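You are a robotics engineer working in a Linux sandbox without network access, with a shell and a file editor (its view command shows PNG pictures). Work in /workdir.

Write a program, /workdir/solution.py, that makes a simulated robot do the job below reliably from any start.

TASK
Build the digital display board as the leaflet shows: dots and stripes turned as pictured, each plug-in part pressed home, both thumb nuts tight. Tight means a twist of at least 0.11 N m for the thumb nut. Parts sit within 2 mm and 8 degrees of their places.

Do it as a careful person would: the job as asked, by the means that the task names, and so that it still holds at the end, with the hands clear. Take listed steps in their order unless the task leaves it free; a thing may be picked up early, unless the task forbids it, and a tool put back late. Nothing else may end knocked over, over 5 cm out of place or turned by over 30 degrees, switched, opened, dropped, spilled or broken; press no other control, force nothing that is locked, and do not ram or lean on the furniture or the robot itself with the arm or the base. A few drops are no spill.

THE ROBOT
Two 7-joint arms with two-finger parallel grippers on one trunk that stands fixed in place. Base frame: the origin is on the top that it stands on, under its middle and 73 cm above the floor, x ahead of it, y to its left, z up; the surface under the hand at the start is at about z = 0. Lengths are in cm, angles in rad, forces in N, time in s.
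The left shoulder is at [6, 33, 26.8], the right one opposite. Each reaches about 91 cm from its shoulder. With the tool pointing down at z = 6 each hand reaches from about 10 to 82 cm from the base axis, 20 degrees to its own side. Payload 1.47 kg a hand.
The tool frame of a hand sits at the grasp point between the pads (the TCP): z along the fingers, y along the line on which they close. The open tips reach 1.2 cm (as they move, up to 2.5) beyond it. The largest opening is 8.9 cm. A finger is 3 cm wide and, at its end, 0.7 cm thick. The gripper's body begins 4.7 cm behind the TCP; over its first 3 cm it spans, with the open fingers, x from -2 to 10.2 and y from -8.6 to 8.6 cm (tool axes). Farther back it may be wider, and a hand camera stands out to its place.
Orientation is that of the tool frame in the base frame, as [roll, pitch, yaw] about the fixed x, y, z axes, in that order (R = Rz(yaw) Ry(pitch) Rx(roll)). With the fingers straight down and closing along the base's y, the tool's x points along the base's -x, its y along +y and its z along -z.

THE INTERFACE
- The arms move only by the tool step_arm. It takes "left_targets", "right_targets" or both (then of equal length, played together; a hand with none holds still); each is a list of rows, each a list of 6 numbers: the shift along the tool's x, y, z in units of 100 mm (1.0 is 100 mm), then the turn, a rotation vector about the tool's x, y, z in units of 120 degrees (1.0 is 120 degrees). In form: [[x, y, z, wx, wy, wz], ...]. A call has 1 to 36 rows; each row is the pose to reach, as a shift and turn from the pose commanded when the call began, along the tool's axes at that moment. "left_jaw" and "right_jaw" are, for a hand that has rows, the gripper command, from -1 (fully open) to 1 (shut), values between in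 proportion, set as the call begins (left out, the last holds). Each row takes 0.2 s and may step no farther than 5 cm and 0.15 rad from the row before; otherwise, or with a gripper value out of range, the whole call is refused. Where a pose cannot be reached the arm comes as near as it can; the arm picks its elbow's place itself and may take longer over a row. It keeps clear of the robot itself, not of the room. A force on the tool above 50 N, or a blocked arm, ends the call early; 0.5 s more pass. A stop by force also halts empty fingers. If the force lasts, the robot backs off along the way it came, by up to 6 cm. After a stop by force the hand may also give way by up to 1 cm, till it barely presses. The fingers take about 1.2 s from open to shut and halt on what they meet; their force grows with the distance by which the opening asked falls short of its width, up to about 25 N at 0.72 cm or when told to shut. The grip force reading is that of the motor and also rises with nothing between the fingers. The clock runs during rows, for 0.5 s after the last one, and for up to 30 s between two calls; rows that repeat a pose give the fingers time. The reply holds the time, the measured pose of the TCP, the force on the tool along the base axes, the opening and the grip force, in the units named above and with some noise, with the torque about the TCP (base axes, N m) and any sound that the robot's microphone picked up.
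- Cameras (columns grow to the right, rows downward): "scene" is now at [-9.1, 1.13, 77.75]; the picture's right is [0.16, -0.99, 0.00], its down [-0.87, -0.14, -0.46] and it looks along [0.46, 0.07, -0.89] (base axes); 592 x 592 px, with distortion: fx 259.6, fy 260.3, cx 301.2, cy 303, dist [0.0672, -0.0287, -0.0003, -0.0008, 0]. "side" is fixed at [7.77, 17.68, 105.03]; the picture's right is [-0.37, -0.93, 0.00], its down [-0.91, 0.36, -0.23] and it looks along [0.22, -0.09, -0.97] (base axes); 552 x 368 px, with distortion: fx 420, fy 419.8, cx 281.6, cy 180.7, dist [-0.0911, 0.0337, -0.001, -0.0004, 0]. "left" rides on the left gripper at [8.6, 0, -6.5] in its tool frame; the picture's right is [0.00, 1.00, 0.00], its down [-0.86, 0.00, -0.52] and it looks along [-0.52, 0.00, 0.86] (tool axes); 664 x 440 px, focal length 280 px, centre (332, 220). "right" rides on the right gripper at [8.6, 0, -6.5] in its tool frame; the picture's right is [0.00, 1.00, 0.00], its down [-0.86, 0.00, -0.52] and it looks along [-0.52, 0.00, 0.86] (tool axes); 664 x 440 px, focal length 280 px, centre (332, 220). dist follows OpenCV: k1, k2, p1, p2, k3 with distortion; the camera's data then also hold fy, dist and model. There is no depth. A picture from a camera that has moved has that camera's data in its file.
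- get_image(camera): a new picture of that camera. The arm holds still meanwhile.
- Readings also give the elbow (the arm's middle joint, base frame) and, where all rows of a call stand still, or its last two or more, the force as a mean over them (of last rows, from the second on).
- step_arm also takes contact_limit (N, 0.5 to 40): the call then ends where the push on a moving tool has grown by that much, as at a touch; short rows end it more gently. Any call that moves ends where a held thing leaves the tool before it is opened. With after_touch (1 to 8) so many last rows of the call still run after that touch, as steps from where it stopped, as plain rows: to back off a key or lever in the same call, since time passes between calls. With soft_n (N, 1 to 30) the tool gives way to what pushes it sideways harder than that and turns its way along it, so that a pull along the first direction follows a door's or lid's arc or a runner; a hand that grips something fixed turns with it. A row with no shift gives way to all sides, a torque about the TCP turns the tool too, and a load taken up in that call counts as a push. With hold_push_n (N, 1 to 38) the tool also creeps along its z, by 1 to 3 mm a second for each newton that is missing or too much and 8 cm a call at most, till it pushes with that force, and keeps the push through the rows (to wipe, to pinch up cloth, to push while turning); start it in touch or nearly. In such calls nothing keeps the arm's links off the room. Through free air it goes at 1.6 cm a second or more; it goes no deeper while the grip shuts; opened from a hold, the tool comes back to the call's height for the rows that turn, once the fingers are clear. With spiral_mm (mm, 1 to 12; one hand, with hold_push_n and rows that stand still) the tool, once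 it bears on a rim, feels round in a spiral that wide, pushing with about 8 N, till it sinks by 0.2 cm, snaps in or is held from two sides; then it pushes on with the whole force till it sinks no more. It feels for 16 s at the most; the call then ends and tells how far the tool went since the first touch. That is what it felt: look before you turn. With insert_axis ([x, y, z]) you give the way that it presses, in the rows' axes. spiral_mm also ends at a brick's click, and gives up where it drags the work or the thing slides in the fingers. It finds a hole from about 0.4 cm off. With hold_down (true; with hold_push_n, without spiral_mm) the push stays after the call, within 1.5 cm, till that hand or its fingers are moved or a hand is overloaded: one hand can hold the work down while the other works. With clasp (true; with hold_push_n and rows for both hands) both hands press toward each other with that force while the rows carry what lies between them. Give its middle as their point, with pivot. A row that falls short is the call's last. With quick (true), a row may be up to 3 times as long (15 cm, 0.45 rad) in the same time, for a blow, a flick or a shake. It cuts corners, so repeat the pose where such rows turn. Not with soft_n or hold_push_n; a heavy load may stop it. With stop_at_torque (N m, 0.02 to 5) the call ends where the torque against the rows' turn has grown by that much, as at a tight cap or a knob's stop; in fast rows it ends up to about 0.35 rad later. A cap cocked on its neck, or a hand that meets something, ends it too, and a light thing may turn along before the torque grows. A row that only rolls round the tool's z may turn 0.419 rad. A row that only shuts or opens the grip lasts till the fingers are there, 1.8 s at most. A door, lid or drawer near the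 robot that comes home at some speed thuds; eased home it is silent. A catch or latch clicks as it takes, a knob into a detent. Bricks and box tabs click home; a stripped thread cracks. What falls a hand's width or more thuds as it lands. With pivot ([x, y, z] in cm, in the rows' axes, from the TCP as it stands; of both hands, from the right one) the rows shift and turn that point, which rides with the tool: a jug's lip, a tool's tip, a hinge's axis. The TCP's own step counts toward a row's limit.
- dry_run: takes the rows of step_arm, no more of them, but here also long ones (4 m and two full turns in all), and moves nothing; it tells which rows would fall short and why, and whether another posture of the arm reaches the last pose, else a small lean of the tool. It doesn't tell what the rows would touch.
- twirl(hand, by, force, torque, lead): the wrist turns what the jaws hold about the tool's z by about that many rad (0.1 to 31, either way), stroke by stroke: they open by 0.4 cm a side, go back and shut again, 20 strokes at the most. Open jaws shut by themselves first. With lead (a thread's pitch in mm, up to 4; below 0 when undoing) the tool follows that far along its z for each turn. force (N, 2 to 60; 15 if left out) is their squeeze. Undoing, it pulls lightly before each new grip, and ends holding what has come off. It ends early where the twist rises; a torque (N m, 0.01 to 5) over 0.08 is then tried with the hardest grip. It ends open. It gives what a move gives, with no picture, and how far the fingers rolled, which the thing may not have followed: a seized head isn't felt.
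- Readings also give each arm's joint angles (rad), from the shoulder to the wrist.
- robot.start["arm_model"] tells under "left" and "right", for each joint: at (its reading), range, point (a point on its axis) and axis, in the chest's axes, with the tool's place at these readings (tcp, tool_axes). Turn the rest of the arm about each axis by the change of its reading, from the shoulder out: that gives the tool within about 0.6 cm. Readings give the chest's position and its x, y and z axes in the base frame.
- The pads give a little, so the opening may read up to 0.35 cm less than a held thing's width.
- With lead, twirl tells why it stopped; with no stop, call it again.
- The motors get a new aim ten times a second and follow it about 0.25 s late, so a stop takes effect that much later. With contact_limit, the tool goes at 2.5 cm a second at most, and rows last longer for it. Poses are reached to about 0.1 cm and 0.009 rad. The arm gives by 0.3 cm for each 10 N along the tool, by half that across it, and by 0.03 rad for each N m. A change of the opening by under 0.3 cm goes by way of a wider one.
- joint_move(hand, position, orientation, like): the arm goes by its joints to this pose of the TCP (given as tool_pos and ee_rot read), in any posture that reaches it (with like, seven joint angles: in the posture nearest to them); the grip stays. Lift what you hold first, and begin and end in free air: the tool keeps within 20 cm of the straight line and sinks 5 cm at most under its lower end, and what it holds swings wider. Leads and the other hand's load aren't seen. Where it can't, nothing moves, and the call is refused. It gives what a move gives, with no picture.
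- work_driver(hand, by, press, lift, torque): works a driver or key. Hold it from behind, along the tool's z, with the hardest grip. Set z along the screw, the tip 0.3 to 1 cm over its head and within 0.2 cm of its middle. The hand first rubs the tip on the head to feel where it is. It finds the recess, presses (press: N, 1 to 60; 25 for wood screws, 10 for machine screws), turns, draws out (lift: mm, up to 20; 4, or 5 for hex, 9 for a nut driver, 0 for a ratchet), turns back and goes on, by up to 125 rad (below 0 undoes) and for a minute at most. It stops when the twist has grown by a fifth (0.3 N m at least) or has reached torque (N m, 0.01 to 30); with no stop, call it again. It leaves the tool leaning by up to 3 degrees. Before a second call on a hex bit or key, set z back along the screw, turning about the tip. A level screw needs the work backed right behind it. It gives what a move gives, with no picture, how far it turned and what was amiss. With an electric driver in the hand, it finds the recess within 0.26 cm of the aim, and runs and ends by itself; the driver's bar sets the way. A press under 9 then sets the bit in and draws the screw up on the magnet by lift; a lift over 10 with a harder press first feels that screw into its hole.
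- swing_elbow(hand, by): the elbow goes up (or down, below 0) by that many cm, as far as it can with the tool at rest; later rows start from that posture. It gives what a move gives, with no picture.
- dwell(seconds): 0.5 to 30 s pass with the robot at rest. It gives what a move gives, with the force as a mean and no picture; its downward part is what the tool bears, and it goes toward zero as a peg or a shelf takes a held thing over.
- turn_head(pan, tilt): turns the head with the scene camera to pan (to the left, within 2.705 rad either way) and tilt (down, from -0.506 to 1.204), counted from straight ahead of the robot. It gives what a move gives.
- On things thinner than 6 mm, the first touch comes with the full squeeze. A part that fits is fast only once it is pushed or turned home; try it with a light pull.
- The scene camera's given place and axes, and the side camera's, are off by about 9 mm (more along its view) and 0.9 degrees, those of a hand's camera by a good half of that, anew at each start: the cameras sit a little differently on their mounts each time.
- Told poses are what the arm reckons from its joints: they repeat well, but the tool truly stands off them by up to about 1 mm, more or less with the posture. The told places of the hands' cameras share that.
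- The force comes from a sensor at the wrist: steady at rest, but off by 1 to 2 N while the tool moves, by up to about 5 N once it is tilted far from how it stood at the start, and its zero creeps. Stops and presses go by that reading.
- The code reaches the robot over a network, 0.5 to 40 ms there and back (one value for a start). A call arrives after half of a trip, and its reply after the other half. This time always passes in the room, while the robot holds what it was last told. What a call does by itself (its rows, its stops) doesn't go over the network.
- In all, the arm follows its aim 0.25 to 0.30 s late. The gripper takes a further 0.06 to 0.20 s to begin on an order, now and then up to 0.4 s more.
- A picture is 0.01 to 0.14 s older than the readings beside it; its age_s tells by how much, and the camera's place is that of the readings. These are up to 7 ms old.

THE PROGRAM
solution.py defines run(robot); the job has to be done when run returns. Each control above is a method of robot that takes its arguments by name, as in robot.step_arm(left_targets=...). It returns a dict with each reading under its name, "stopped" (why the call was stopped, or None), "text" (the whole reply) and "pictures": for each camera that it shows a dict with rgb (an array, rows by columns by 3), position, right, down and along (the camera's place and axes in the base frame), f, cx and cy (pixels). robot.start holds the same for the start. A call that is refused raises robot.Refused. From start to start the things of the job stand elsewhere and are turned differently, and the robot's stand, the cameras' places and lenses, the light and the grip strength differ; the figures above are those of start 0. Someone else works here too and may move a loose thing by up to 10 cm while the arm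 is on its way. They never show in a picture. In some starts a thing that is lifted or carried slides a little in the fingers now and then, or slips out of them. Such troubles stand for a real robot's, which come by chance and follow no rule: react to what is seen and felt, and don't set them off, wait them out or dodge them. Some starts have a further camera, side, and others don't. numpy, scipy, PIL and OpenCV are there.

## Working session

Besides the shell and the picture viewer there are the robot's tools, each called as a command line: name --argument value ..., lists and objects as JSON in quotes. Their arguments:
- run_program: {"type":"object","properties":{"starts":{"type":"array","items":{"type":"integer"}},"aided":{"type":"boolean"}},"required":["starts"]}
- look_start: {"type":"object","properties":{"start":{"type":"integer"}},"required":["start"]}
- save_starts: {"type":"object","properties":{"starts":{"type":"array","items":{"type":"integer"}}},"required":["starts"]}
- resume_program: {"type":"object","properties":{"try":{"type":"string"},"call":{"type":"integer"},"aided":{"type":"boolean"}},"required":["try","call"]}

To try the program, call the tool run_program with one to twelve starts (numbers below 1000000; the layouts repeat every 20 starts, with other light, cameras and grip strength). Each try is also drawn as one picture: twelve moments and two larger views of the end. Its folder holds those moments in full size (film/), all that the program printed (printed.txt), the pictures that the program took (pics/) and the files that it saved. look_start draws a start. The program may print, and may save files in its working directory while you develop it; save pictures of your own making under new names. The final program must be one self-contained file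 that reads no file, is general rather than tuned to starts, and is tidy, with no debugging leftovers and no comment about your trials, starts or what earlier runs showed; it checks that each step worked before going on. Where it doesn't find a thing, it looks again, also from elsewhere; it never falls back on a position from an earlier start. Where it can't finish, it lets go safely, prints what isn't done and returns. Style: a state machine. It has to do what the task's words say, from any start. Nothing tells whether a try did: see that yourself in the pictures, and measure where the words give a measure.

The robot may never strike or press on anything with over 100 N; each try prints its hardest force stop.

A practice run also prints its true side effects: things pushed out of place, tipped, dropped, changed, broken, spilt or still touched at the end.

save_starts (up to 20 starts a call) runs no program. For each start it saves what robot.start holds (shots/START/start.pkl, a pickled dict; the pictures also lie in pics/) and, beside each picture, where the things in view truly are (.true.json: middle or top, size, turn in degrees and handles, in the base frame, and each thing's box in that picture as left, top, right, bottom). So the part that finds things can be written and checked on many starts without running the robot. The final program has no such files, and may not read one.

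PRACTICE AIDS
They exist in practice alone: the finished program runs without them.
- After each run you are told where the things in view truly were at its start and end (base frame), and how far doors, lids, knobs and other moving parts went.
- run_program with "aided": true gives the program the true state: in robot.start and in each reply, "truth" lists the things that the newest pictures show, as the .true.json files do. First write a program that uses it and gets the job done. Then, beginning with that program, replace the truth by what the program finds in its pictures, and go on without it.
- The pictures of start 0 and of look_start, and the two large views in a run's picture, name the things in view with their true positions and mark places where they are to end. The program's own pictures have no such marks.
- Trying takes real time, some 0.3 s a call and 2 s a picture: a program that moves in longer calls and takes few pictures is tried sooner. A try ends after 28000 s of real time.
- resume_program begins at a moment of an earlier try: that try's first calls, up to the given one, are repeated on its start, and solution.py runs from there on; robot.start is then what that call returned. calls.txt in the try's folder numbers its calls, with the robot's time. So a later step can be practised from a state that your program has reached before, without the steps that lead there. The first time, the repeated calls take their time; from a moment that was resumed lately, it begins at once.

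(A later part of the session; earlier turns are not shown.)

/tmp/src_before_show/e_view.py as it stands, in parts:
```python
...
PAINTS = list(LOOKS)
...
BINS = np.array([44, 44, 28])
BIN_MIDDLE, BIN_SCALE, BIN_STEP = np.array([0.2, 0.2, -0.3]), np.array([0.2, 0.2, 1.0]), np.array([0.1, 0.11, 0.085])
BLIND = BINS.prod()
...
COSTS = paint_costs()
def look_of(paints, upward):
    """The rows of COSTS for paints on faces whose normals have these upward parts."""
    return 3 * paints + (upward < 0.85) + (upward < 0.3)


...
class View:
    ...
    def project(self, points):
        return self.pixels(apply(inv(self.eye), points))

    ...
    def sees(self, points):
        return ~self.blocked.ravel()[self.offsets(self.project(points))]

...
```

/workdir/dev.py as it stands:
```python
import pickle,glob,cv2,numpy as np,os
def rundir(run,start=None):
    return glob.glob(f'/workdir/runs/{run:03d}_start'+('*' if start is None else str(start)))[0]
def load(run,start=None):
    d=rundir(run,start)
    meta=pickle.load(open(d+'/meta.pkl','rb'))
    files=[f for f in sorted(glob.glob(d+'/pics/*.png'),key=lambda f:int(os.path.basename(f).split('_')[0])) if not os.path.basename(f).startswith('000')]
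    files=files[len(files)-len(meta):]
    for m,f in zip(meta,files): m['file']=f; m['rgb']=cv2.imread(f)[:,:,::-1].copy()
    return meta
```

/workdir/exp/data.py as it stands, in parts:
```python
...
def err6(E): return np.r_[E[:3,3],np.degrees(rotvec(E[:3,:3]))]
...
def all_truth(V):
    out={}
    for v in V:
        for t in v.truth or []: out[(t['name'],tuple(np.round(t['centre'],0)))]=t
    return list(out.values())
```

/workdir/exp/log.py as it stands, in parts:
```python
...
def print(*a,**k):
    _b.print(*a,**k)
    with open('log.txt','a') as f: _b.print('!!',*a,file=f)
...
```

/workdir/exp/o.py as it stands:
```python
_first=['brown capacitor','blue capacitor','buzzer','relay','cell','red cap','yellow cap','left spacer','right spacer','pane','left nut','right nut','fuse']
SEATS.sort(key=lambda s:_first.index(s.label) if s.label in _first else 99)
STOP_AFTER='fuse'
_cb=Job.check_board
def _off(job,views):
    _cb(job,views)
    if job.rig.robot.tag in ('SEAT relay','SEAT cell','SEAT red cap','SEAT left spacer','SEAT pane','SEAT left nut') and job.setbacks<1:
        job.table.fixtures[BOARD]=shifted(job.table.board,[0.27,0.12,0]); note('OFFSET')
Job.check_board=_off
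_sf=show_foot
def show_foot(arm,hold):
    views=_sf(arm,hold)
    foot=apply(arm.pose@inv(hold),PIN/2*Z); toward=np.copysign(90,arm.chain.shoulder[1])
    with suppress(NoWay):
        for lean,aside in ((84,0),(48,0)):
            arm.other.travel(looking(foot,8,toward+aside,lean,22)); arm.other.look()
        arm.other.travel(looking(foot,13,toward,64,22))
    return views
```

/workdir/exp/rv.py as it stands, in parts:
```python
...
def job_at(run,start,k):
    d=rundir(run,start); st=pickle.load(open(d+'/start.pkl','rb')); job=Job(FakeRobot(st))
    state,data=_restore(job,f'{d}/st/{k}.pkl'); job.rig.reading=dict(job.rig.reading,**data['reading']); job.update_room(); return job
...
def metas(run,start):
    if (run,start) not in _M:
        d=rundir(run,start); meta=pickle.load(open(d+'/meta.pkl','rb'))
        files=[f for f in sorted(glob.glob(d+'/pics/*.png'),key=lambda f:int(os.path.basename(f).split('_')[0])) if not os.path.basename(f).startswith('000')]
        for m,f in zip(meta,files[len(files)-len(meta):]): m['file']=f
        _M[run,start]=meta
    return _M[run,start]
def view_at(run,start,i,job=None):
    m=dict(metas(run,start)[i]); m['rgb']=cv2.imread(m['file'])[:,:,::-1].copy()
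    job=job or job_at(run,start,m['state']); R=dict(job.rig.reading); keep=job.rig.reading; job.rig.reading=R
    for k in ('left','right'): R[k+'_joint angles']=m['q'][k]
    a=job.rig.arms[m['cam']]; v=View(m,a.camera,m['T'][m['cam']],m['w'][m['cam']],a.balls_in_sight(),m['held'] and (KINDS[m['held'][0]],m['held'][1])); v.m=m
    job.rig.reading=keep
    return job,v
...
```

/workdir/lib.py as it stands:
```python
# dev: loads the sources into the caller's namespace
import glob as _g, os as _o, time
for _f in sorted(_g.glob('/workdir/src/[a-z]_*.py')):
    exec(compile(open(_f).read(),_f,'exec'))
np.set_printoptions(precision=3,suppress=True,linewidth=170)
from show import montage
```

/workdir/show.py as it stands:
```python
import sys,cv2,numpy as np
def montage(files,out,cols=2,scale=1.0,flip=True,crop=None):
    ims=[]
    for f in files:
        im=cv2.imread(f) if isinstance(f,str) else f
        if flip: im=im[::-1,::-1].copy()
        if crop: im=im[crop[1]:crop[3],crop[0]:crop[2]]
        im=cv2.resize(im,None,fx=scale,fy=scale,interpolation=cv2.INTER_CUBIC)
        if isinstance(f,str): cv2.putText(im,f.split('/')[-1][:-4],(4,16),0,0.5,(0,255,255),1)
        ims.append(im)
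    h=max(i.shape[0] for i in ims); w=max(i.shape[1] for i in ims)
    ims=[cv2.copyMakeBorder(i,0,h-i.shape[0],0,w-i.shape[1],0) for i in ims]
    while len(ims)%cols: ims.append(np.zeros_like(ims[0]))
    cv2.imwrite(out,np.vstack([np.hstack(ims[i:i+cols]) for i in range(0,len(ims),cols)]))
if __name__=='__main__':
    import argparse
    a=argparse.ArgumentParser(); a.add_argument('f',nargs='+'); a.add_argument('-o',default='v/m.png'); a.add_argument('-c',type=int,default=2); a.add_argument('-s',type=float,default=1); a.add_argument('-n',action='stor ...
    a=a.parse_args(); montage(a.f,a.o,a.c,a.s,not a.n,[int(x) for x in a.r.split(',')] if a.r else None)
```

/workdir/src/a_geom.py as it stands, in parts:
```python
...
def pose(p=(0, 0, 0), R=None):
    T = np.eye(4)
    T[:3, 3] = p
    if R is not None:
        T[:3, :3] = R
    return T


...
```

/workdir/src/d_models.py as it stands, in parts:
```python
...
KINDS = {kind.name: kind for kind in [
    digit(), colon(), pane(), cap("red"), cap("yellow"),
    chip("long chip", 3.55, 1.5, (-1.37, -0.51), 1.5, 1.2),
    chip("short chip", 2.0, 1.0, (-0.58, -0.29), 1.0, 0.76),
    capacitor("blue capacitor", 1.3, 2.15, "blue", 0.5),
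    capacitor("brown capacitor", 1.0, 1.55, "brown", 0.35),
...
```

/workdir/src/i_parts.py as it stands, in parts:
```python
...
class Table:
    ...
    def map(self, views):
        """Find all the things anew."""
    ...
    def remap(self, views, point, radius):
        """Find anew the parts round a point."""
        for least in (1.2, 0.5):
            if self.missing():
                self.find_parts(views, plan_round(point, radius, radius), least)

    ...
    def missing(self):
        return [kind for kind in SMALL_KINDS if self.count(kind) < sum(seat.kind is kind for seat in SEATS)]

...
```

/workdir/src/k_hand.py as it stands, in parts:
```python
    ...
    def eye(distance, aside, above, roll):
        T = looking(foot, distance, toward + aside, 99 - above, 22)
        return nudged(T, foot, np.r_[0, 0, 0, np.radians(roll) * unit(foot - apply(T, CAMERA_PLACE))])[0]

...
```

```bash
cd /workdir; echo "" > exp/o.py; cat exp/t_parts.py; cat exp/data.py; cat > /tmp/a.py <<'E'
from lib import *
for k in KINDS.values(): print(k.name,[(round(r[2,2],2),round(f,2)) for r,f in zip(k.rests,k.firmness)])
E
./py /tmp/a.py; ls runs | tail -20
```

```text
from data import *
import sys
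NAME={'digit module':'digit','colon module':'colon','orange relay':'relay','buzzer module':'buzzer','white fuse':'fuse','coin cell':'cell','white spacer':'spacer','red window pane':'pane'}
def short(n): return NAME.get(n) or ('nut' if 'nut' in n else 'red cap' if 'red' in n else 'yellow cap' if 'yellow' in n else n)
FIX={'leaflet':LEAFLET,'board':BOARD,'foam':FOAM,'rack':RACK}
def dump(tb,f): pickle.dump(({n:tb.fixtures[sh] for n,sh in FIX.items() if sh in tb.fixtures},[(p.kind.name,p.pose,p.leaning,p.score,p.match,p.share) for p in tb.loose]),open(f,'wb'))
def undump(f):
    fx,ps=pickle.load(open(f,'rb')); tb=Table(fx['board']); tb.fixtures={FIX[n]:T for n,T in fx.items()}; tb.loose=[Part(KINDS[p[0]],*p[1:]) for p in ps]; return tb
if __name__=='__main__':
  for s in map(int,sys.argv[1:]):
    rig,st,V,B=calibrated(s); t=time.time(); tb=Table(B); tb.find_fixtures(V); tb.find_at_home(V); tb.find_parts(V,plan_round(B[:3,3],30,48)); tb.missing() and tb.find_parts(V,plan_round(B[:3,3],30,48),0.5); P=tb.loose; dump(tb,f'exp/table{s}.pkl')
    TT=all_truth(V); line=[]; used=set()
    for x in TT:
        c=np.array(x['centre']); d=[np.linalg.norm(apply(p.pose,p.kind.shape.centre)-c) for p in P]; i=int(np.argmin(d)); p=P[i]; n=short(x['name'])
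        if d[i]>1.5: line.append(f'MISS {n} {c}'); continue
        used.add(i); tilt=angle_between(p.pose[:3,2],Z); bad=p.kind.name!=n or d[i]>.35
        if n not in('fuse','cell','spacer','nut'):
            bad|=abs(tilt-x['tilt'])>12 or (x['tilt']<60 and n not in('buzzer','red cap','yellow cap') and abs(wrap(heading(p.pose[:3,0])-x['yaw'],360/p.kind.spins))>12)
        if bad: line.append(f"{n}->{p.kind.name} d={d[i]:.1f} t={x['tilt']}/{tilt:.0f} y={x['yaw']}/{heading(p.pose[:3,0]):.0f} m={p.match:.1f} s={p.share:.2f} {p.leaning:d}")
    small=('nut','red cap','yellow cap')
    print(s,round(time.time()-t),'s',f'min b{min(P[i].belief for i in used):.1f}','|',' | '.join(line),' extra:',' | '.join(f'{p.kind.name} {p.middle[0]:.0f},{p.middle[1]:.0f} m{p.match:.1f} s{p.share:.2f}' for i,p in enumerate(P) if i not in used and not (p.kind.name in small and p.belief>1)),[int(sum(p.kind.name==n and p.belief>1 for p in P)) for n in small],flush=True)
from lib import *
from dev import *
cv2.setNumThreads(1)
RUN={s:14 if s in (0,13) else 15 if s<10 else 16 for s in range(20)}
class FakeRig:
    def __init__(s,st):
        s.reading=dict(st); s.room=s.busy=s.relief=None; s.arms={n:Arm(s,n) for n in ('left','right')}
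def views_of(run,start,tags=None,rig=None):
    st=pickle.load(open(rundir(run,start)+'/start.pkl','rb')); rig=rig or FakeRig(st); V=[]
    for m in load(run,start):
        if tags and not any(t in m['tag'] for t in tags): continue
        for k in ('left','right'): rig.reading[k+'_joint angles']=m['q'][k]
        a=rig.arms[m['cam']]; v=View(m,a.camera,m['T'][m['cam']],m['w'][m['cam']],a.balls_in_sight()); v.tag,v.cam,v.truth,v.T=m['tag'],m['cam'],m['truth'],m['T'][m['cam']]; V.append(v)
    return rig,st,V
def overlay(v,items,k=1,centre=None,half=None,gain=.8,mask=False):
    im=cv2.resize(v.rgb[:,:,::-1],None,fx=k,fy=k,interpolation=cv2.INTER_CUBIC); im=(255*(im/255)**gain).astype('u1')
    if mask: im[cv2.resize(v.blocked.astype('u1'),None,fx=k,fy=k,interpolation=0)>0,0]=160
    for sh,T in items:
        o=Outline(v,sh,T,1.5)
        for u in v.project(apply(T,o.points)): cv2.circle(im,tuple(int(round(x)) for x in (u+0.5)*k-0.5),0,(255,255,0),-1)
    if half: im=cv2.getRectSubPix(im,(2*half*k,2*half*k),tuple(float(x) for x in (v.project(np.array(centre,float))+.5)*k))
    return im[::-1,::-1].copy()
def err6(E): return np.r_[E[:3,3],np.degrees(rotvec(E[:3,:3]))]
def calibrated(s,tags=None):
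    cal=pickle.load(open('/workdir/exp/cal.pkl','rb'))[s]
    st=pickle.load(open(rundir(RUN[s],s)+'/start.pkl','rb')); rig=FakeRig(st)
    for n,a in rig.arms.items(): a.camera.error=cal[n][0]
    rig,st,V=views_of(RUN[s],s,tags,rig)
    B=pose((cal['left'][1][:3,3]+cal['right'][1][:3,3])/2,rot(Z,-90))
    return rig,st,V,B
def all_truth(V):
    out={}
    for v in V:
        for t in v.truth or []: out[(t['name'],tuple(np.round(t['centre'],0)))]=t
    return list(out.values())
digit [(np.float64(0.0), np.float64(0.25)), (np.float64(0.0), np.float64(0.34)), (np.float64(0.0), np.float64(0.34)), (np.float64(0.0), np.float64(0.25)), (np.float64(-1.0), np.float64(2.94)), (np.float64(0.76), np.float64(0.15)), (np.float64(0.76), np.float64(0.15)), (np.float64(1.0), np.float64(0.62))]
colon [(np.float64(0.0), np.float64(0.25)), (np.float64(0.0), np.float64(0.85)), (np.float64(-1.0), np.float64(1.18)), (np.float64(1.0), np.float64(0.23))]
pane [(np.float64(1.0), np.float64(16.8)), (np.float64(-1.0), np.float64(16.8))]
red cap [(np.float64(0.0), np.float64(0.29)), (np.float64(1.0), np.float64(1.38)), (np.float64(-1.0), np.float64(1.38))]
yellow cap [(np.float64(0.0), np.float64(0.29)), (np.float64(1.0), np.float64(1.38)), (np.float64(-1.0), np.float64(1.38))]
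long chip [(np.float64(0.0), np.float64(0.3)), (np.float64(1.0), np.float64(0.83)), (np.float64(0.0), np.float64(0.3)), (np.float64(-1.0), np.float64(3.33))]
short chip [(np.float64(0.0), np.float64(0.45)), (np.float64(1.0), np.float64(0.54)), (np.float64(0.0), np.float64(0.22)), (np.float64(0.0), np.float64(0.22)), (np.float64(0.0), np.float64(0.45)), (np.float64(-1.0), np.float64(2.22))]
blue capacitor [(np.float64(1.0), np.float64(0.03)), (np.float64(0.0), np.float64(0.67)), (np.float64(-1.0), np.float64(0.6))]
brown capacitor [(np.float64(1.0), np.float64(0.04)), (np.float64(0.0), np.float64(0.62)), (np.float64(-1.0), np.float64(0.64))]
relay [(np.float64(0.0), np.float64(0.97)), (np.float64(0.0), np.float64(0.76)), (np.float64(-1.0), np.float64(1.03)), (np.float64(1.0), np.float64(0.42))]
buzzer [(np.float64(0.0), np.float64(0.24)), (np.float64(0.8), np.float64(0.24)), (np.float64(1.0), np.float64(0.05)), (np.float64(-1.0), np.float64(1.67))]
fuse [(np.float64(0.0), np.float64(2.14)), (np.float64(1.0), np.float64(0.19))]
cell [(np.float64(-1.0), np.float64(6.2))]
spacer [(np.float64(0.0), np.float64(0.62)), (np.float64(1.0), np.float64(0.64))]
nut [(np.float64(0.0), np.float64(0.16)), (np.float64(1.0), np.float64(2.48))]
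018_start23
019_start24
019_start25
019_start26
019_start27
019_start28
019_start80
023_start24
023_start25
023_start26
023_start27
023_start28
023_start80
024_start29
024_start30
024_start31
024_start32
024_start33
024_start34
025_start0
```

```bash
cd /workdir; grep -n "^\[\|!!\|  \. \| pic " runs/024_start29/log.txt | sed -n '/pic 3[0-9] /,/pic 52 /p' | cut -c1-200 | head -90; cat exp/see.py
```

```text
129:   #107 pic 30 right e=[-0.05 -0.03 -0.  ] [-1  2  5]
132:  . push 0.25 False
134:  . spiral -0.09 [0.08 0.17] False
137:[15] call 112 VERIFY brown capacitor 
138:   #113 pic 31 right e=[-0.07 -0.05 -0.06] [-1  0  0]
139:  . shows [-0.1   0.07  0.  ] m 0.2 s 0.64
140:[16] call 113 PRESS brown capacitor 
144:  . press 0.01
146:[17] call 117 CHOOSE brown capacitor 
147:[18] call 117 INSPECT blue capacitor 
151:   #121 pic 32 left e=[-0.13 -0.    0.02] [ 3 -1 -1]
153:   #123 pic 33 left e=[ 0.07  0.09 -0.03] [-1  1 -1]
154:  . review blue capacitor -> blue capacitor [34.65 40.09  0.65] up 0.01 yaw -153 m 3.2 s 0.58 l 0 moved [ 0.14  0.57 -0.  ]
155:[19] call 123 PLAN blue capacitor 
156:[20] call 123 PICK blue capacitor left cost 6.6 w 1.3 gap 0.45 118/-29/-0 > -135/60/0 seats=True at [35.4 38.7  0.6]
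160:   #127 pic 34 left e=[-0.1  -0.06  0.01] [-1  5  3]
161:  . track [-0.1  -0.08  0.  ] m 3.0 s 0.85
165:[21] call 130 SHOW blue capacitor 
170:   #135 pic 35 right e=[ 0.02  0.03 -0.  ] [ 0  0 -1]
172:   #137 pic 36 right e=[-0.02 -0.06 -0.04] [ 0 -2  5]
175:   #140 pic 37 right e=[ 0.06 -0.    0.01] [-2  2 -9]
177:   #142 pic 38 right e=[-0.04  0.06  0.02] [5 2 6]
180:  . pins 0 1
181:!! blue capacitor: the pins point the wrong way for this grip
182:[22] call 144 RECOVER blue capacitor 
183:[23] call 144 SET_DOWN blue capacitor 
190:[24] call 150 CHOOSE blue capacitor 
191:[25] call 150 INSPECT blue capacitor 
197:   #155 pic 39 left e=[-0.01  0.01  0.01] [1 0 0]
201:   #159 pic 40 left e=[-0.02  0.02 -0.02] [-1  2 -2]
202:  . review blue capacitor -> blue capacitor [31.04 38.21  0.65] up -0.00 yaw 89 m 3.6 s 0.56 l 0 moved [ 0.04 -0.29 -0.  ]
203:[26] call 159 PLAN blue capacitor 
204:[27] call 159 PICK blue capacitor left cost 9.1 w 1.3 gap 0.45 180/-23/0 > -45/68/0 seats=True at [32.7 38.2  0.7]
210:   #165 pic 41 left e=[ 0.04 -0.03  0.02] [-1 -1  1]
211:  . track [-0.05  0.21  0.  ] m 1.9 s 0.48
215:[28] call 168 SHOW blue capacitor 
226:   #177 pic 42 right e=[ 0.07  0.03 -0.01] [ 4 -4  1]
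228:   #179 pic 43 right e=[-0.08 -0.05  0.05] [-4  6 -2]
231:   #182 pic 44 right e=[ 0.01  0.02 -0.1 ] [-4 -7 -2]
233:   #184 pic 45 right e=[0.01 0.02 0.1 ] [-1  7  1]
236:  . pins 0 1
237:[29] call 186 SEAT blue capacitor 
240:   #189 pic 46 left e=[0.03 0.03 0.05] [4 1 1]
243:  . push 0.04 False
245:  . push on -0.0 False
249:[30] call 195 VERIFY blue capacitor 
250:   #196 pic 47 left e=[-0.01 -0.03 -0.04] [-7 -3  1]
251:  . shows [-0.01 -0.05  0.  ] m 0.3 s 0.46
252:[31] call 196 PRESS blue capacitor 
258:  . press 0.56
260:!! blue capacitor: the part does not go home
261:[32] call 202 RECOVER blue capacitor 
263:[33] call 203 CHOOSE blue capacitor 
264:[34] call 203 SEARCH blue capacitor 
266:   #205 pic 48 left e=[-0.01  0.03  0.03] [-1  0 -3]
268:   #207 pic 49 left e=[-0.04  0.02  0.03] [-3  0  5]
269:[35] call 207 CHOOSE blue capacitor 
270:[36] call 207 SEARCH blue capacitor 
271:[37] call 207 INSPECT blue capacitor 
273:   #209 pic 50 left e=[ 0.02 -0.03  0.09] [ 5 -2 -4]
275:   #211 pic 51 left e=[0.01 0.02 0.05] [2 0 4]
276:  . review short chip -> short chip [22.25 28.12  0.92] up -0.86 yaw 89 m 2.5 s 0.23 l 1 moved [ 0.11  0.39 -0.15]
277:[38] call 211 CHOOSE blue capacitor 
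278:[39] call 211 SEARCH blue capacitor 
280:   #213 pic 52 left e=[ 0.05 -0.08 -0.  ] [ 2  3 -1]
from rv import *
import sys,argparse
a=argparse.ArgumentParser(); a.add_argument('p',nargs='+'); a.add_argument('-k',type=int,default=3); a.add_argument('-w',type=int,default=100); a.add_argument('-c',type=int,default=2); a.add_argument('-n',action='store_true'); a.add_argument('-g',type=float,default=.7); a.add_argument('-a')
a=a.parse_args(); ims=[]
for p in a.p:
    run,start,i=map(int,p.split(':')); job,v=view_at(run,start,i)
    items=[t for t in job.table.things() if t[0] is not LEAFLET]+([(v.held[0].shape,v.tool@v.held[1])] if v.held else [])
    c=np.array([float(x) for x in a.a.split(',')]) if a.a else apply(v.tool@v.held[1],v.held[0].middle) if v.held else job.part.middle if job.part else apply(v.tool,[0,0,4])
    im=overlay(v,[] if a.n else items,a.k,c,a.w,a.g); cv2.putText(im,p,(4,16),0,.5,(0,255,255),1); ims.append(im)
montage(ims,'v/m.png',a.c,1,False)
```

```bash
cd /workdir; ./py exp/see.py 24:29:32 24:29:33 24:29:34 24:29:39 24:29:40 24:29:41 -w 55 -k 4 -c 3 -n
```

```text
(no output)
```

View /workdir/v/m.png

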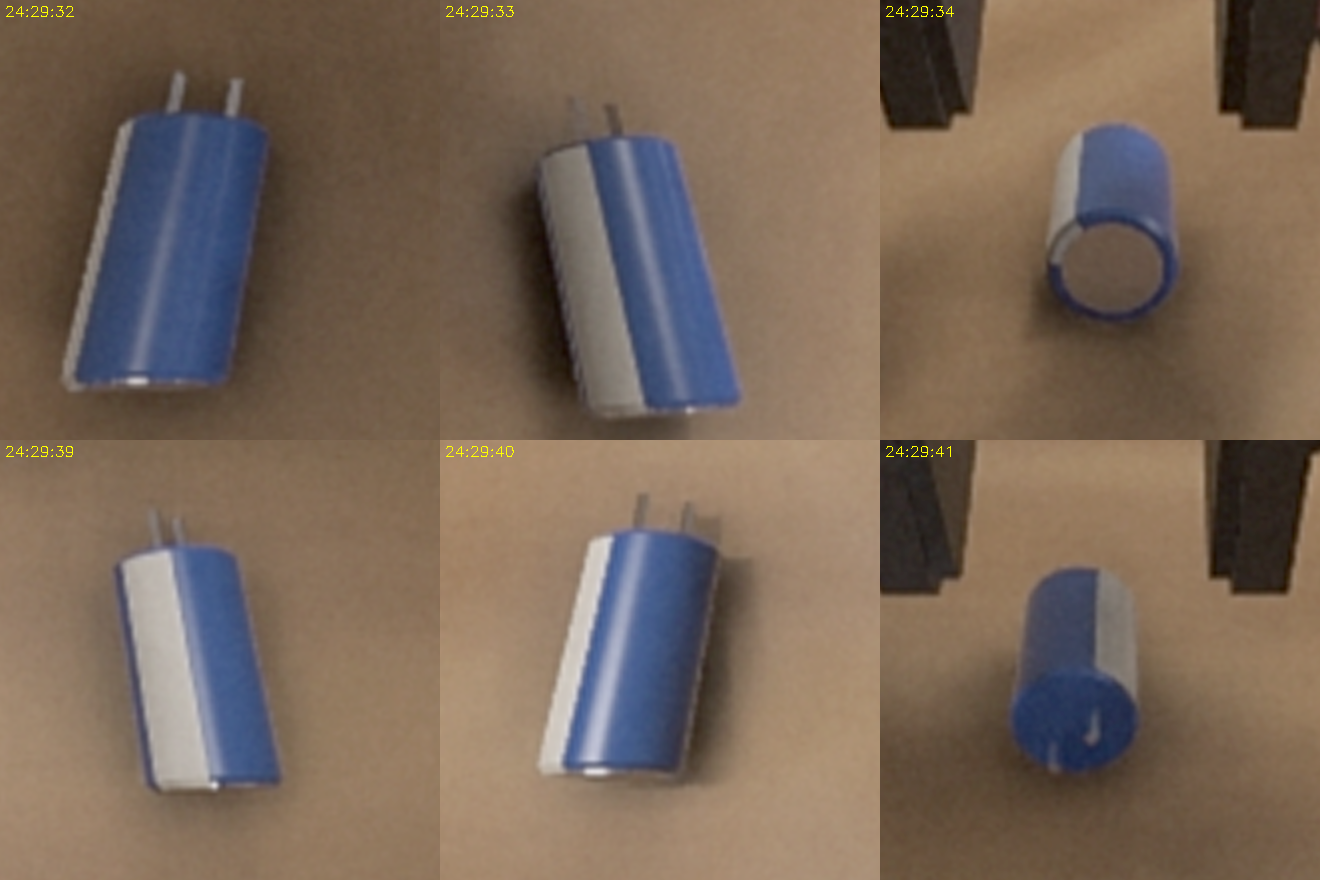

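```bash
cd /workdir; cat > /tmp/a.py <<'E'
from rv import *
import lib
job,v=view_at(24,29,48); V=[v,view_at(24,29,49,job)[1]]
rec=lib.recognise
def r2(views,kinds,point,relief,others):
    f=rec(views,kinds,point,relief,others); print(point.round(1),[(p.kind.name,p.middle.round(1).tolist(),round(p.pose[2,2],2),round(p.merit),round(p.match,1),round(p.share,2)) for p in f[:3]]); return f
lib.recognise=r2
print(job.hints,[ (t['name'],t['centre'],t['tilt']) for t in v.m['truth'] if 'capac' in t['name']])
print([k.name for k in job.table.missing()])
job.table.remap(V,job.hints[-1],14)
E
./py /tmp/a.py;  ./py exp/see.py 24:29:48 24:29:49 -w 60 -k 4 -c 2 -n -a 30.5,-2,3
```

```text
[array([26.92 , -6.04 ,  6.746])] [('blue capacitor', [27.0, -6.4, 3.5], 180), ('brown capacitor', [26.8, -9.4, 2.7], 0)]
['blue capacitor', 'nut']
[26.2 -7.   2.2] [('blue capacitor', [26.6, -6.7, 3.8], np.float64(-0.07), 1911, np.float64(1.3), np.float64(0.32)), ('blue capacitor', [26.7, -6.4, 2.8], np.float64(-0.0), 1844, np.float64(1.3), np.float64(0.28)), ('blue capacitor', [26.9, -6.3, 3.3], np.float64(-1.0), 1774, np.float64(1.5), np.float64(0.44))]
[26.7 -6.3  2.8] [('blue capacitor', [26.7, -6.7, 3.8], np.float64(-0.09), 1868, np.float64(1.3), np.float64(0.31)), ('blue capacitor', [26.9, -6.3, 3.3], np.float64(-1.0), 1814, np.float64(1.5), np.float64(0.46)), ('blue capacitor', [26.6, -6.6, 3.6], np.float64(-0.07), 1764, np.float64(1.3), np.float64(0.27))]
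[26.2 -6.   2.2] [('blue capacitor', [26.6, -6.6, 3.7], np.float64(-0.07), 1734, np.float64(1.3), np.float64(0.27)), ('blue capacitor', [26.9, -6.3, 3.3], np.float64(-1.0), 1729, np.float64(1.5), np.float64(0.42)), ('blue capacitor', [26.6, -6.7, 3.3], np.float64(-0.75), 1700, np.float64(1.5), np.float64(0.22))]
[25.9 -9.3  2.2] [('fuse', [26.0, -7.6, 1.9], np.float64(0.0), 767, np.float64(1.2), np.float64(0.14)), ('fuse', [26.0, -7.7, 2.5], np.float64(0.0), 720, np.float64(1.1), np.float64(0.13)), ('fuse', [26.0, -7.5, 2.0], np.float64(0.04), 678, np.float64(1.2), np.float64(0.13))]
[ 26.2 -10.3   2.2] [('fuse', [26.0, -7.7, 1.9], np.float64(-0.04), 677, np.float64(1.2), np.float64(0.13)), ('fuse', [26.0, -8.6, 1.9], np.float64(0.0), 584, np.float64(1.0), np.float64(0.11)), ('fuse', [26.1, -9.4, 0.9], np.float64(-0.32), 351, np.float64(1.1), np.float64(0.0))]
[25.9 -8.   2.2] [('blue capacitor', [26.6, -6.7, 2.2], np.float64(0.01), 1534, np.float64(1.2), np.float64(0.27)), ('colon', [25.9, -7.5, 1.2], np.float64(-0.91), 790, np.float64(0.6), np.float64(0.37)), ('fuse', [26.0, -7.5, 1.9], np.float64(0.0), 768, np.float64(1.2), np.float64(0.13))]
[ 25.9 -11.3   2.2] [('fuse', [26.2, -9.9, 1.5], np.float64(-0.47), 374, np.float64(1.1), np.float64(0.08)), ('fuse', [26.0, -9.8, 1.9], np.float64(0.0), 307, np.float64(0.5), np.float64(0.13))]
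[ 21.4 -10.5   0.6] []
[ 34.2 -10.3   2.2] []
[27.2 -6.8  2.2] [('blue capacitor', [26.6, -6.7, 3.8], np.float64(-0.03), 1874, np.float64(1.3), np.float64(0.3)), ('blue capacitor', [26.9, -6.4, 3.3], np.float64(-1.0), 1800, np.float64(1.5), np.float64(0.45)), ('blue capacitor', [26.7, -6.6, 2.8], np.float64(0.0), 1789, np.float64(1.3), np.float64(0.27))]
[ 24.4 -19.    0.6] []
[25.9 -2.   2.2] []
[26.2 -7.   2.2] [('blue capacitor', [26.6, -6.6, 3.6], np.float64(-0.03), 1814, np.float64(1.3), np.float64(0.28)), ('blue capacitor', [26.6, -6.5, 2.8], np.float64(-0.0), 1799, np.float64(1.3), np.float64(0.26)), ('blue capacitor', [26.6, -6.6, 3.3], np.float64(-0.74), 1776, np.float64(1.5), np.float64(0.25))]
[26.7 -6.3  2.8] [('blue capacitor', [26.6, -6.6, 3.5], np.float64(-0.11), 1860, np.float64(1.3), np.float64(0.3)), ('blue capacitor', [26.9, -6.4, 3.3], np.float64(-1.0), 1743, np.float64(1.5), np.float64(0.42)), ('blue capacitor', [26.5, -6.6, 3.8], np.float64(0.08), 1704, np.float64(1.2), np.float64(0.27))]
[26.2 -6.   2.2] [('blue capacitor', [26.6, -6.6, 3.7], np.float64(-0.08), 1852, np.float64(1.3), np.float64(0.32)), ('blue capacitor', [26.7, -6.6, 2.8], np.float64(-0.01), 1777, np.float64(1.3), np.float64(0.27)), ('blue capacitor', [26.7, -6.7, 3.4], np.float64(-0.7), 1753, np.float64(1.4), np.float64(0.26))]
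[25.9 -9.3  2.2] [('fuse', [26.0, -7.8, 2.5], np.float64(0.0), 729, np.float64(1.1), np.float64(0.13)), ('fuse', [26.0, -7.9, 1.9], np.float64(0.0), 707, np.float64(1.2), np.float64(0.13)), ('fuse', [26.0, -7.8, 2.2], np.float64(-0.0), 652, np.float64(1.1), np.float64(0.13))]
[ 26.2 -10.3   2.2] [('fuse', [26.0, -8.0, 1.9], np.float64(0.0), 683, np.float64(1.1), np.float64(0.13)), ('fuse', [26.0, -8.2, 2.0], np.float64(0.35), 532, np.float64(1.1), np.float64(0.1)), ('fuse', [26.0, -8.4, 1.9], np.float64(-0.43), 484, np.float64(1.1), np.float64(0.08))]
[25.9 -8.   2.2] [('blue capacitor', [26.5, -6.7, 2.2], np.float64(-0.03), 1429, np.float64(1.2), np.float64(0.22)), ('fuse', [26.0, -7.5, 1.9], np.float64(0.0), 766, np.float64(1.2), np.float64(0.13)), ('fuse', [26.0, -7.4, 1.7], np.float64(0.06), 612, np.float64(1.3), np.float64(0.06))]
[ 25.9 -11.3   2.2] [('fuse', [26.1, -8.5, 0.8], np.float64(-0.39), 404, np.float64(1.1), np.float64(0.0)), ('fuse', [25.9, -10.3, 1.9], np.float64(0.0), 281, np.float64(0.4), np.float64(0.15))]
[ 21.4 -10.5   0.6] []
[ 34.2 -10.3   2.2] []
[27.2 -6.8  2.2] [('blue capacitor', [26.6, -6.7, 3.7], np.float64(0.06), 1853, np.float64(1.3), np.float64(0.29)), ('blue capacitor', [26.7, -6.5, 3.3], np.float64(-0.06), 1837, np.float64(1.3), np.float64(0.32)), ('blue capacitor', [26.9, -6.3, 3.3], np.float64(-1.0), 1752, np.float64(1.5), np.float64(0.42))]
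[ 24.4 -19.    0.6] []
[25.9 -2.   2.2] []
[25.9 -3.   2.2] []
```

```bash
cd /workdir; ./py exp/see.py 24:29:48 24:29:49 24:31:8 24:31:9 -w 80 -k 3 -c 2 -a 27,-6,3; cp v/m.png v/m1.png; cat > /tmp/a.py <<'E'
from rv import *
M=metas(24,31)
job=job_at(24,31,4)
for i,m in enumerate(M[:24]):
    v=view_at(24,31,i,job)[1]; p=np.array([[37.3,33.9,2.5],[30.5,27.7,1.9]])
    if v.sees(p).any(): print(i,m['tag'],v.sees(p),np.linalg.norm(v.eye[:3,3]-p,axis=1).round(0))
E
./py /tmp/a.py
```

```text
1 CALIBRATE  [False  True] [43. 37.]
4 CALIBRATE  [False  True] [32. 31.]
5 CALIBRATE  [ True  True] [23. 25.]
6 CALIBRATE  [ True False] [22. 27.]
7 CALIBRATE  [ True False] [26. 25.]
8 CALIBRATE  [ True  True] [27. 23.]
20 INSPECT brown capacitor [ True  True] [13. 20.]
21 INSPECT brown capacitor [ True False] [17. 21.]
22 SURVEY brown capacitor [False  True] [31. 31.]
23 SURVEY brown capacitor [ True  True] [23. 26.]Traceback (most recent call last):
  File "/workdir/exp/see.py", line 6, in <module>
    run,start,i=map(int,p.split(':')); job,v=view_at(run,start,i)
                                             ~~~~~~~^^^^^^^^^^^^^
  File "/workdir/exp/rv.py", line 21, in view_at
    job=job or job_at(run,start,m['state']); R=dict(job.rig.reading); keep=job.rig.reading; job.rig.reading=R
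               ~~~~~~^^^^^^^^^^^^^^^^^^^^^^
  File "/workdir/exp/rv.py", line 10, in job_at
    state,data=_restore(job,f'{d}/st/{k}.pkl'); job.rig.reading=dict(job.rig.reading,**data['reading']); job.update_room(); return job
               ~~~~~~~~^^^^^^^^^^^^^^^^^^^^^^^
  File "<string>", line 56, in _restore
FileNotFoundError: [Errno 2] No such file or directory: '/workdir/runs/024_start31/st/1.pkl'
```

View /workdir/v/m1.png

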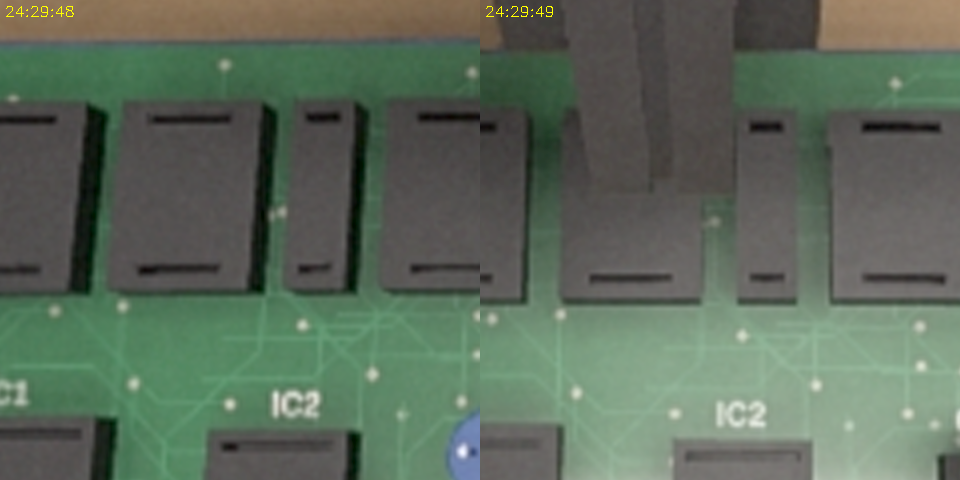

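```bash
cd /workdir; sed -i 's/    job=job or job_at(run,start,m\[.state.\]);/    job=job or job_at(run,start,max(m["state"],3 if os.path.exists(rundir(run,start)+"\/st\/3.pkl") else 0));/' exp/rv.py; ./py exp/see.py 24:31:5 24:31:8 24:31:20 24:31:21 -w 50 -k 4 -c 4 -n -a 37.3,33.9,2.5; cp v/m.png v/m1.png;  ./py exp/see.py 24:31:5 24:31:8 24:31:20 24:31:23 -w 50 -k 4 -c 4 -n -a 30.5,27.7,1.9; python3 -c "
import cv2,numpy as np
cv2.imwrite('v/m.png',np.vstack([cv2.imread('v/m1.png'),cv2.imread('v/m.png')]))"
```

```text
(no output)
```

View /workdir/v/m.png

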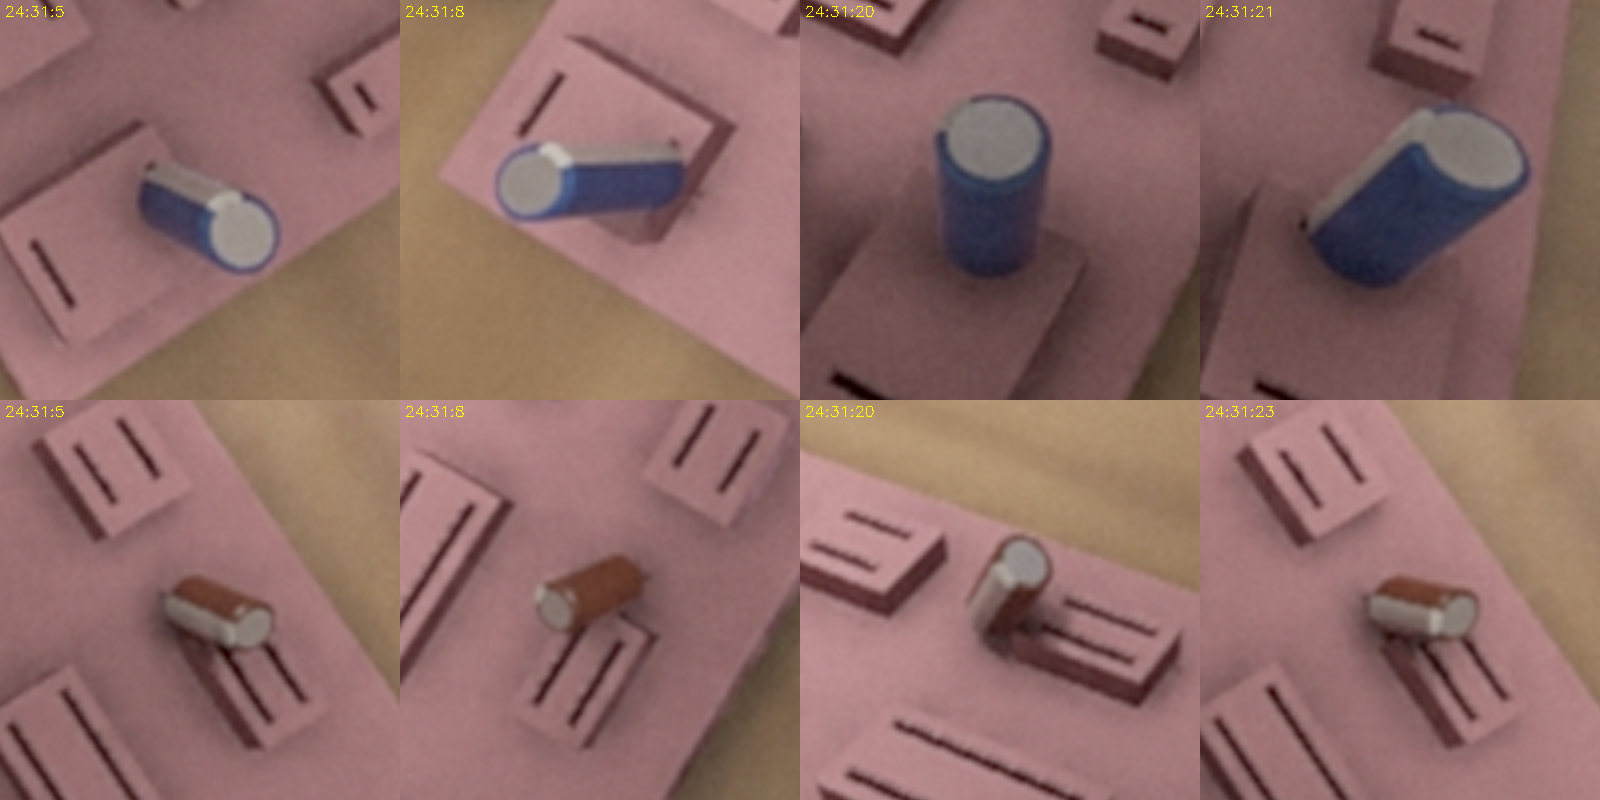

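```bash
cd /workdir; cat > /tmp/a.py <<'E'
from rv import *
import lib
job=job_at(24,31,3); V=[view_at(24,31,i,job)[1] for i in range(20)]
rec=lib.recognise
P=np.array([[37.3,33.9,2.5],[30.5,27.7,1.9]])
def r2(views,kinds,point,relief,others):
    f=rec(views,kinds,point,relief,others)
    if np.linalg.norm(P[:,:2]-point[:2],axis=1).min()<2.5: print(point.round(1),[V.index(v) for v in views],*[f"\n     {p.kind.name} {p.middle.round(1)} up {p.pose[2,2]:.2f} l{p.leaning:d} merit {p.merit:.0f} m {p.match:.1f} s {p.share:.2f}" for p in f[:4]])
    return f
lib.recognise=r2
print([ (t['name'],t['centre'],t['tilt']) for t in all_truth([type('V',(),{'truth':v.m['truth']}) for v in V]) if 'capac' in t['name']])
print([(p.kind.name,p.middle.round(1)) for p in job.table.loose if np.linalg.norm(P-p.middle,axis=1).min()<3])
t=time.time(); job.table.map(V); print(time.time()-t)
print([(p.kind.name,p.middle.round(1)) for p in job.table.loose if np.linalg.norm(P-p.middle,axis=1).min()<3])
E
./py /tmp/a.py
```

```text
[('blue capacitor', [37.3, 33.9, 2.5], 0), ('brown capacitor', [30.5, 27.7, 1.9], 32)]
[]
[30.7 28.   1.6] [8, 5, 4, 1] 
     brown capacitor [30.8 28.   2.2] up 0.23 l1 merit 1082 m 0.9 s 0.42 
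     brown capacitor [30.9 27.9  2. ] up -0.99 l1 merit 1070 m 1.0 s 0.43 
     brown capacitor [30.8 28.   1.8] up -1.00 l0 merit 953 m 0.8 s 0.38 
     brown capacitor [30.7 28.1  2.1] up 0.00 l0 merit 927 m 0.7 s 0.38
[37.2 33.8  2.2] [5, 7, 8, 6] 
     brown capacitor [37.5 33.7  2.9] up 1.00 l0 merit 1902 m 1.5 s 0.35 
     brown capacitor [37.5 33.7  3. ] up 1.00 l1 merit 1700 m 1.6 s 0.37 
     fuse [37.3 33.8  2.6] up 1.00 l0 merit 1215 m 1.1 s 0.34 
     fuse [37.3 33.8  2.5] up 1.00 l1 merit 1081 m 1.2 s 0.33
[30.7 28.   1.6] [8, 5, 4, 1] 
     brown capacitor [30.8 28.   2.2] up 0.24 l1 merit 1081 m 0.9 s 0.42 
     brown capacitor [30.9 27.8  2.1] up -0.98 l1 merit 1064 m 0.9 s 0.44 
     brown capacitor [30.7 28.1  2.1] up 0.01 l0 merit 976 m 0.8 s 0.38 
     brown capacitor [30.8 27.8  1.8] up -1.00 l0 merit 771 m 0.7 s 0.40
[37.2 33.8  2.2] [5, 7, 8, 6] 
     brown capacitor [37.5 33.7  2.9] up 1.00 l0 merit 1895 m 1.5 s 0.35 
     brown capacitor [37.5 33.7  3. ] up 0.99 l1 merit 1692 m 1.6 s 0.35 
     fuse [37.2 33.8  2.6] up 1.00 l0 merit 1223 m 1.1 s 0.36 
     fuse [37.4 33.9  2.5] up 1.00 l1 merit 1071 m 1.2 s 0.32
[31.  28.5  2.2] [8, 5, 4, 1] 
     brown capacitor [30.8 28.1  2.3] up 0.34 l1 merit 1097 m 0.8 s 0.49 
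     brown capacitor [30.8 27.8  2. ] up -0.98 l1 merit 1057 m 0.9 s 0.46 
     brown capacitor [30.7 28.1  2.1] up -0.00 l0 merit 968 m 0.8 s 0.39 
     brown capacitor [30.8 27.9  1.8] up -1.00 l0 merit 823 m 0.7 s 0.36
[36.7 34.   1.6] [5, 7, 8, 6] 
     blue capacitor [37.5 33.6  2.6] up 1.00 l0 merit 2340 m 1.0 s 0.44 
     blue capacitor [37.4 33.6  2.6] up 0.99 l1 merit 2033 m 1.1 s 0.37 
     fuse [37.2 33.8  2.6] up 1.00 l0 merit 1213 m 1.1 s 0.34 
     fuse [37.3 33.8  2.5] up 1.00 l1 merit 1073 m 1.2 s 0.32
57.0261390209198
[]
```

```bash
cd /workdir; cat > /tmp/a.py <<'E'
from rv import *
import lib
job=job_at(24,31,3)
def feats(b):
    b=np.asarray(b,int); i=np.stack([b//(BINS[1]*BINS[2]),b//BINS[2]%BINS[1],b%BINS[2]],-1)
    return BIN_MIDDLE+BIN_SCALE*np.sinh((i+.5-BINS/2)*BIN_STEP)
for i in (5,7,8,6,20,21):
    v=view_at(24,31,i,job)[1]
    u=v.project(np.array([37.3,33.9,2.7])).round().astype(int); w=v.colours[u[1]-25:u[1]+25,u[0]-25:u[0]+25].ravel(); w=w[w!=BLIND]; f=feats(w)
    b=f[:,1]<-0.25; pk=np.abs(f[:,1]+.05)<.08
    print(i,'blue',b.sum(),np.percentile(f[b],[15,50,85],axis=0).round(2).T.tolist(),'cost',[round(float(COSTS[look_of(PAINTS.index('blue'),np.array(up)),w[b]].mean()),1) for up in (1,.5,0)],'pink',np.median(f[pk],axis=0).round(2))
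    u=v.project(np.array([30.5,27.7,1.9])).round().astype(int); w=v.colours[u[1]-20:u[1]+20,u[0]-20:u[0]+20].ravel(); w=w[w!=BLIND]; f=feats(w)
    b=(f[:,1]>0.1)&(f[:,0]>.45)
    if b.any(): print(i,'brown',b.sum(),np.percentile(f[b],[15,50,85],axis=0).round(2).T.tolist(),'cost',[round(float(COSTS[look_of(PAINTS.index('brown'),np.array(up)),w[b]].mean()),1) for up in (1,.5,0)],[round(float(COSTS[look_of(PAINTS.index('pink'),np.array(up)),w[b]].mean()),1) for up in (1,.5,0)])
print(job.rig.arms['left'].camera.casts,err6(job.rig.arms['left'].camera.error).round(2))
E
./py /tmp/a.py; grep -m3 calibrated runs/024_start31/log.txt;  ./py exp/see.py 24:31:5 24:31:8 24:31:7 24:31:6 -w 110 -k 2 -c 4 -a 34,31,1.5
```

```text
5 blue 208 [[0.04, 0.13, 0.25], [-0.47, -0.4, -0.33], [-0.69, -0.6, -0.34]] cost [-1.7, -2.0, -2.1] pink [ 0.39 -0.05  0.09]
5 brown 89 [[0.56, 0.6, 0.65], [0.14, 0.17, 0.21], [-0.69, -0.69, -0.51]] cost [-4.8, -5.1, -4.2] [-1.3, -1.7, -2.2]
7 blue 399 [[0.01, 0.11, 0.27], [-0.55, -0.47, -0.33], [-0.88, -0.78, -0.43]] cost [-1.5, -1.7, -1.7] pink [ 0.39 -0.05  0.09]
8 blue 407 [[-0.02, 0.06, 0.23], [-0.55, -0.55, -0.33], [-0.78, -0.78, -0.43]] cost [-1.6, -1.8, -1.8] pink [ 0.39 -0.05  0.09]
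8 brown 175 [[0.65, 0.65, 0.7], [0.14, 0.21, 0.23], [-0.69, -0.69, -0.6]] cost [-4.2, -4.8, -4.2] [-1.1, -1.2, -1.4]
6 blue 115 [[0.08, 0.21, 0.36], [-0.4, -0.4, -0.33], [-0.78, -0.69, -0.51]] cost [-1.4, -1.7, -1.9] pink [ 0.42 -0.05  0.09]
20 blue 630 [[-0.05, 0.08, 0.27], [-0.47, -0.4, -0.33], [-0.6, -0.51, -0.43]] cost [-1.8, -2.3, -2.5] pink [ 0.39 -0.05  0.  ]
20 brown 6 [[0.56, 0.63, 0.72], [0.12, 0.12, 0.15], [-1.32, -1.2, -1.06]] cost [-1.2, -1.5, -1.7] [-1.2, -1.6, -2.2]
21 blue 929 [[-0.12, -0.05, 0.11], [-0.55, -0.47, -0.4], [-0.78, -0.6, -0.51]] cost [-2.0, -2.8, -2.8] pink [ 0.39 -0.05  0.09]
[array([0.016, 0.058], dtype=float32), array([0.001, 0.035], dtype=float32), array([0.003, 0.033], dtype=float32), array([0.   , 0.046], dtype=float32), array([0.016, 0.058], dtype=float32), array([0.001, 0.035], dtype=float32), array([0.003, 0.033], dtype=float32), array([0.   , 0.046], dtype=float32), array([0.016, 0.058], dtype=float32)] [-0.13  0.32 -0.25 -0.26 -1.07  1.74]
  . calibrated 0.61 [32.93  2.25] -91.35 [0.   0.05]
  . calibrated 0.69 [32.95  2.25] -90.73 [-0.02  0.01]
```

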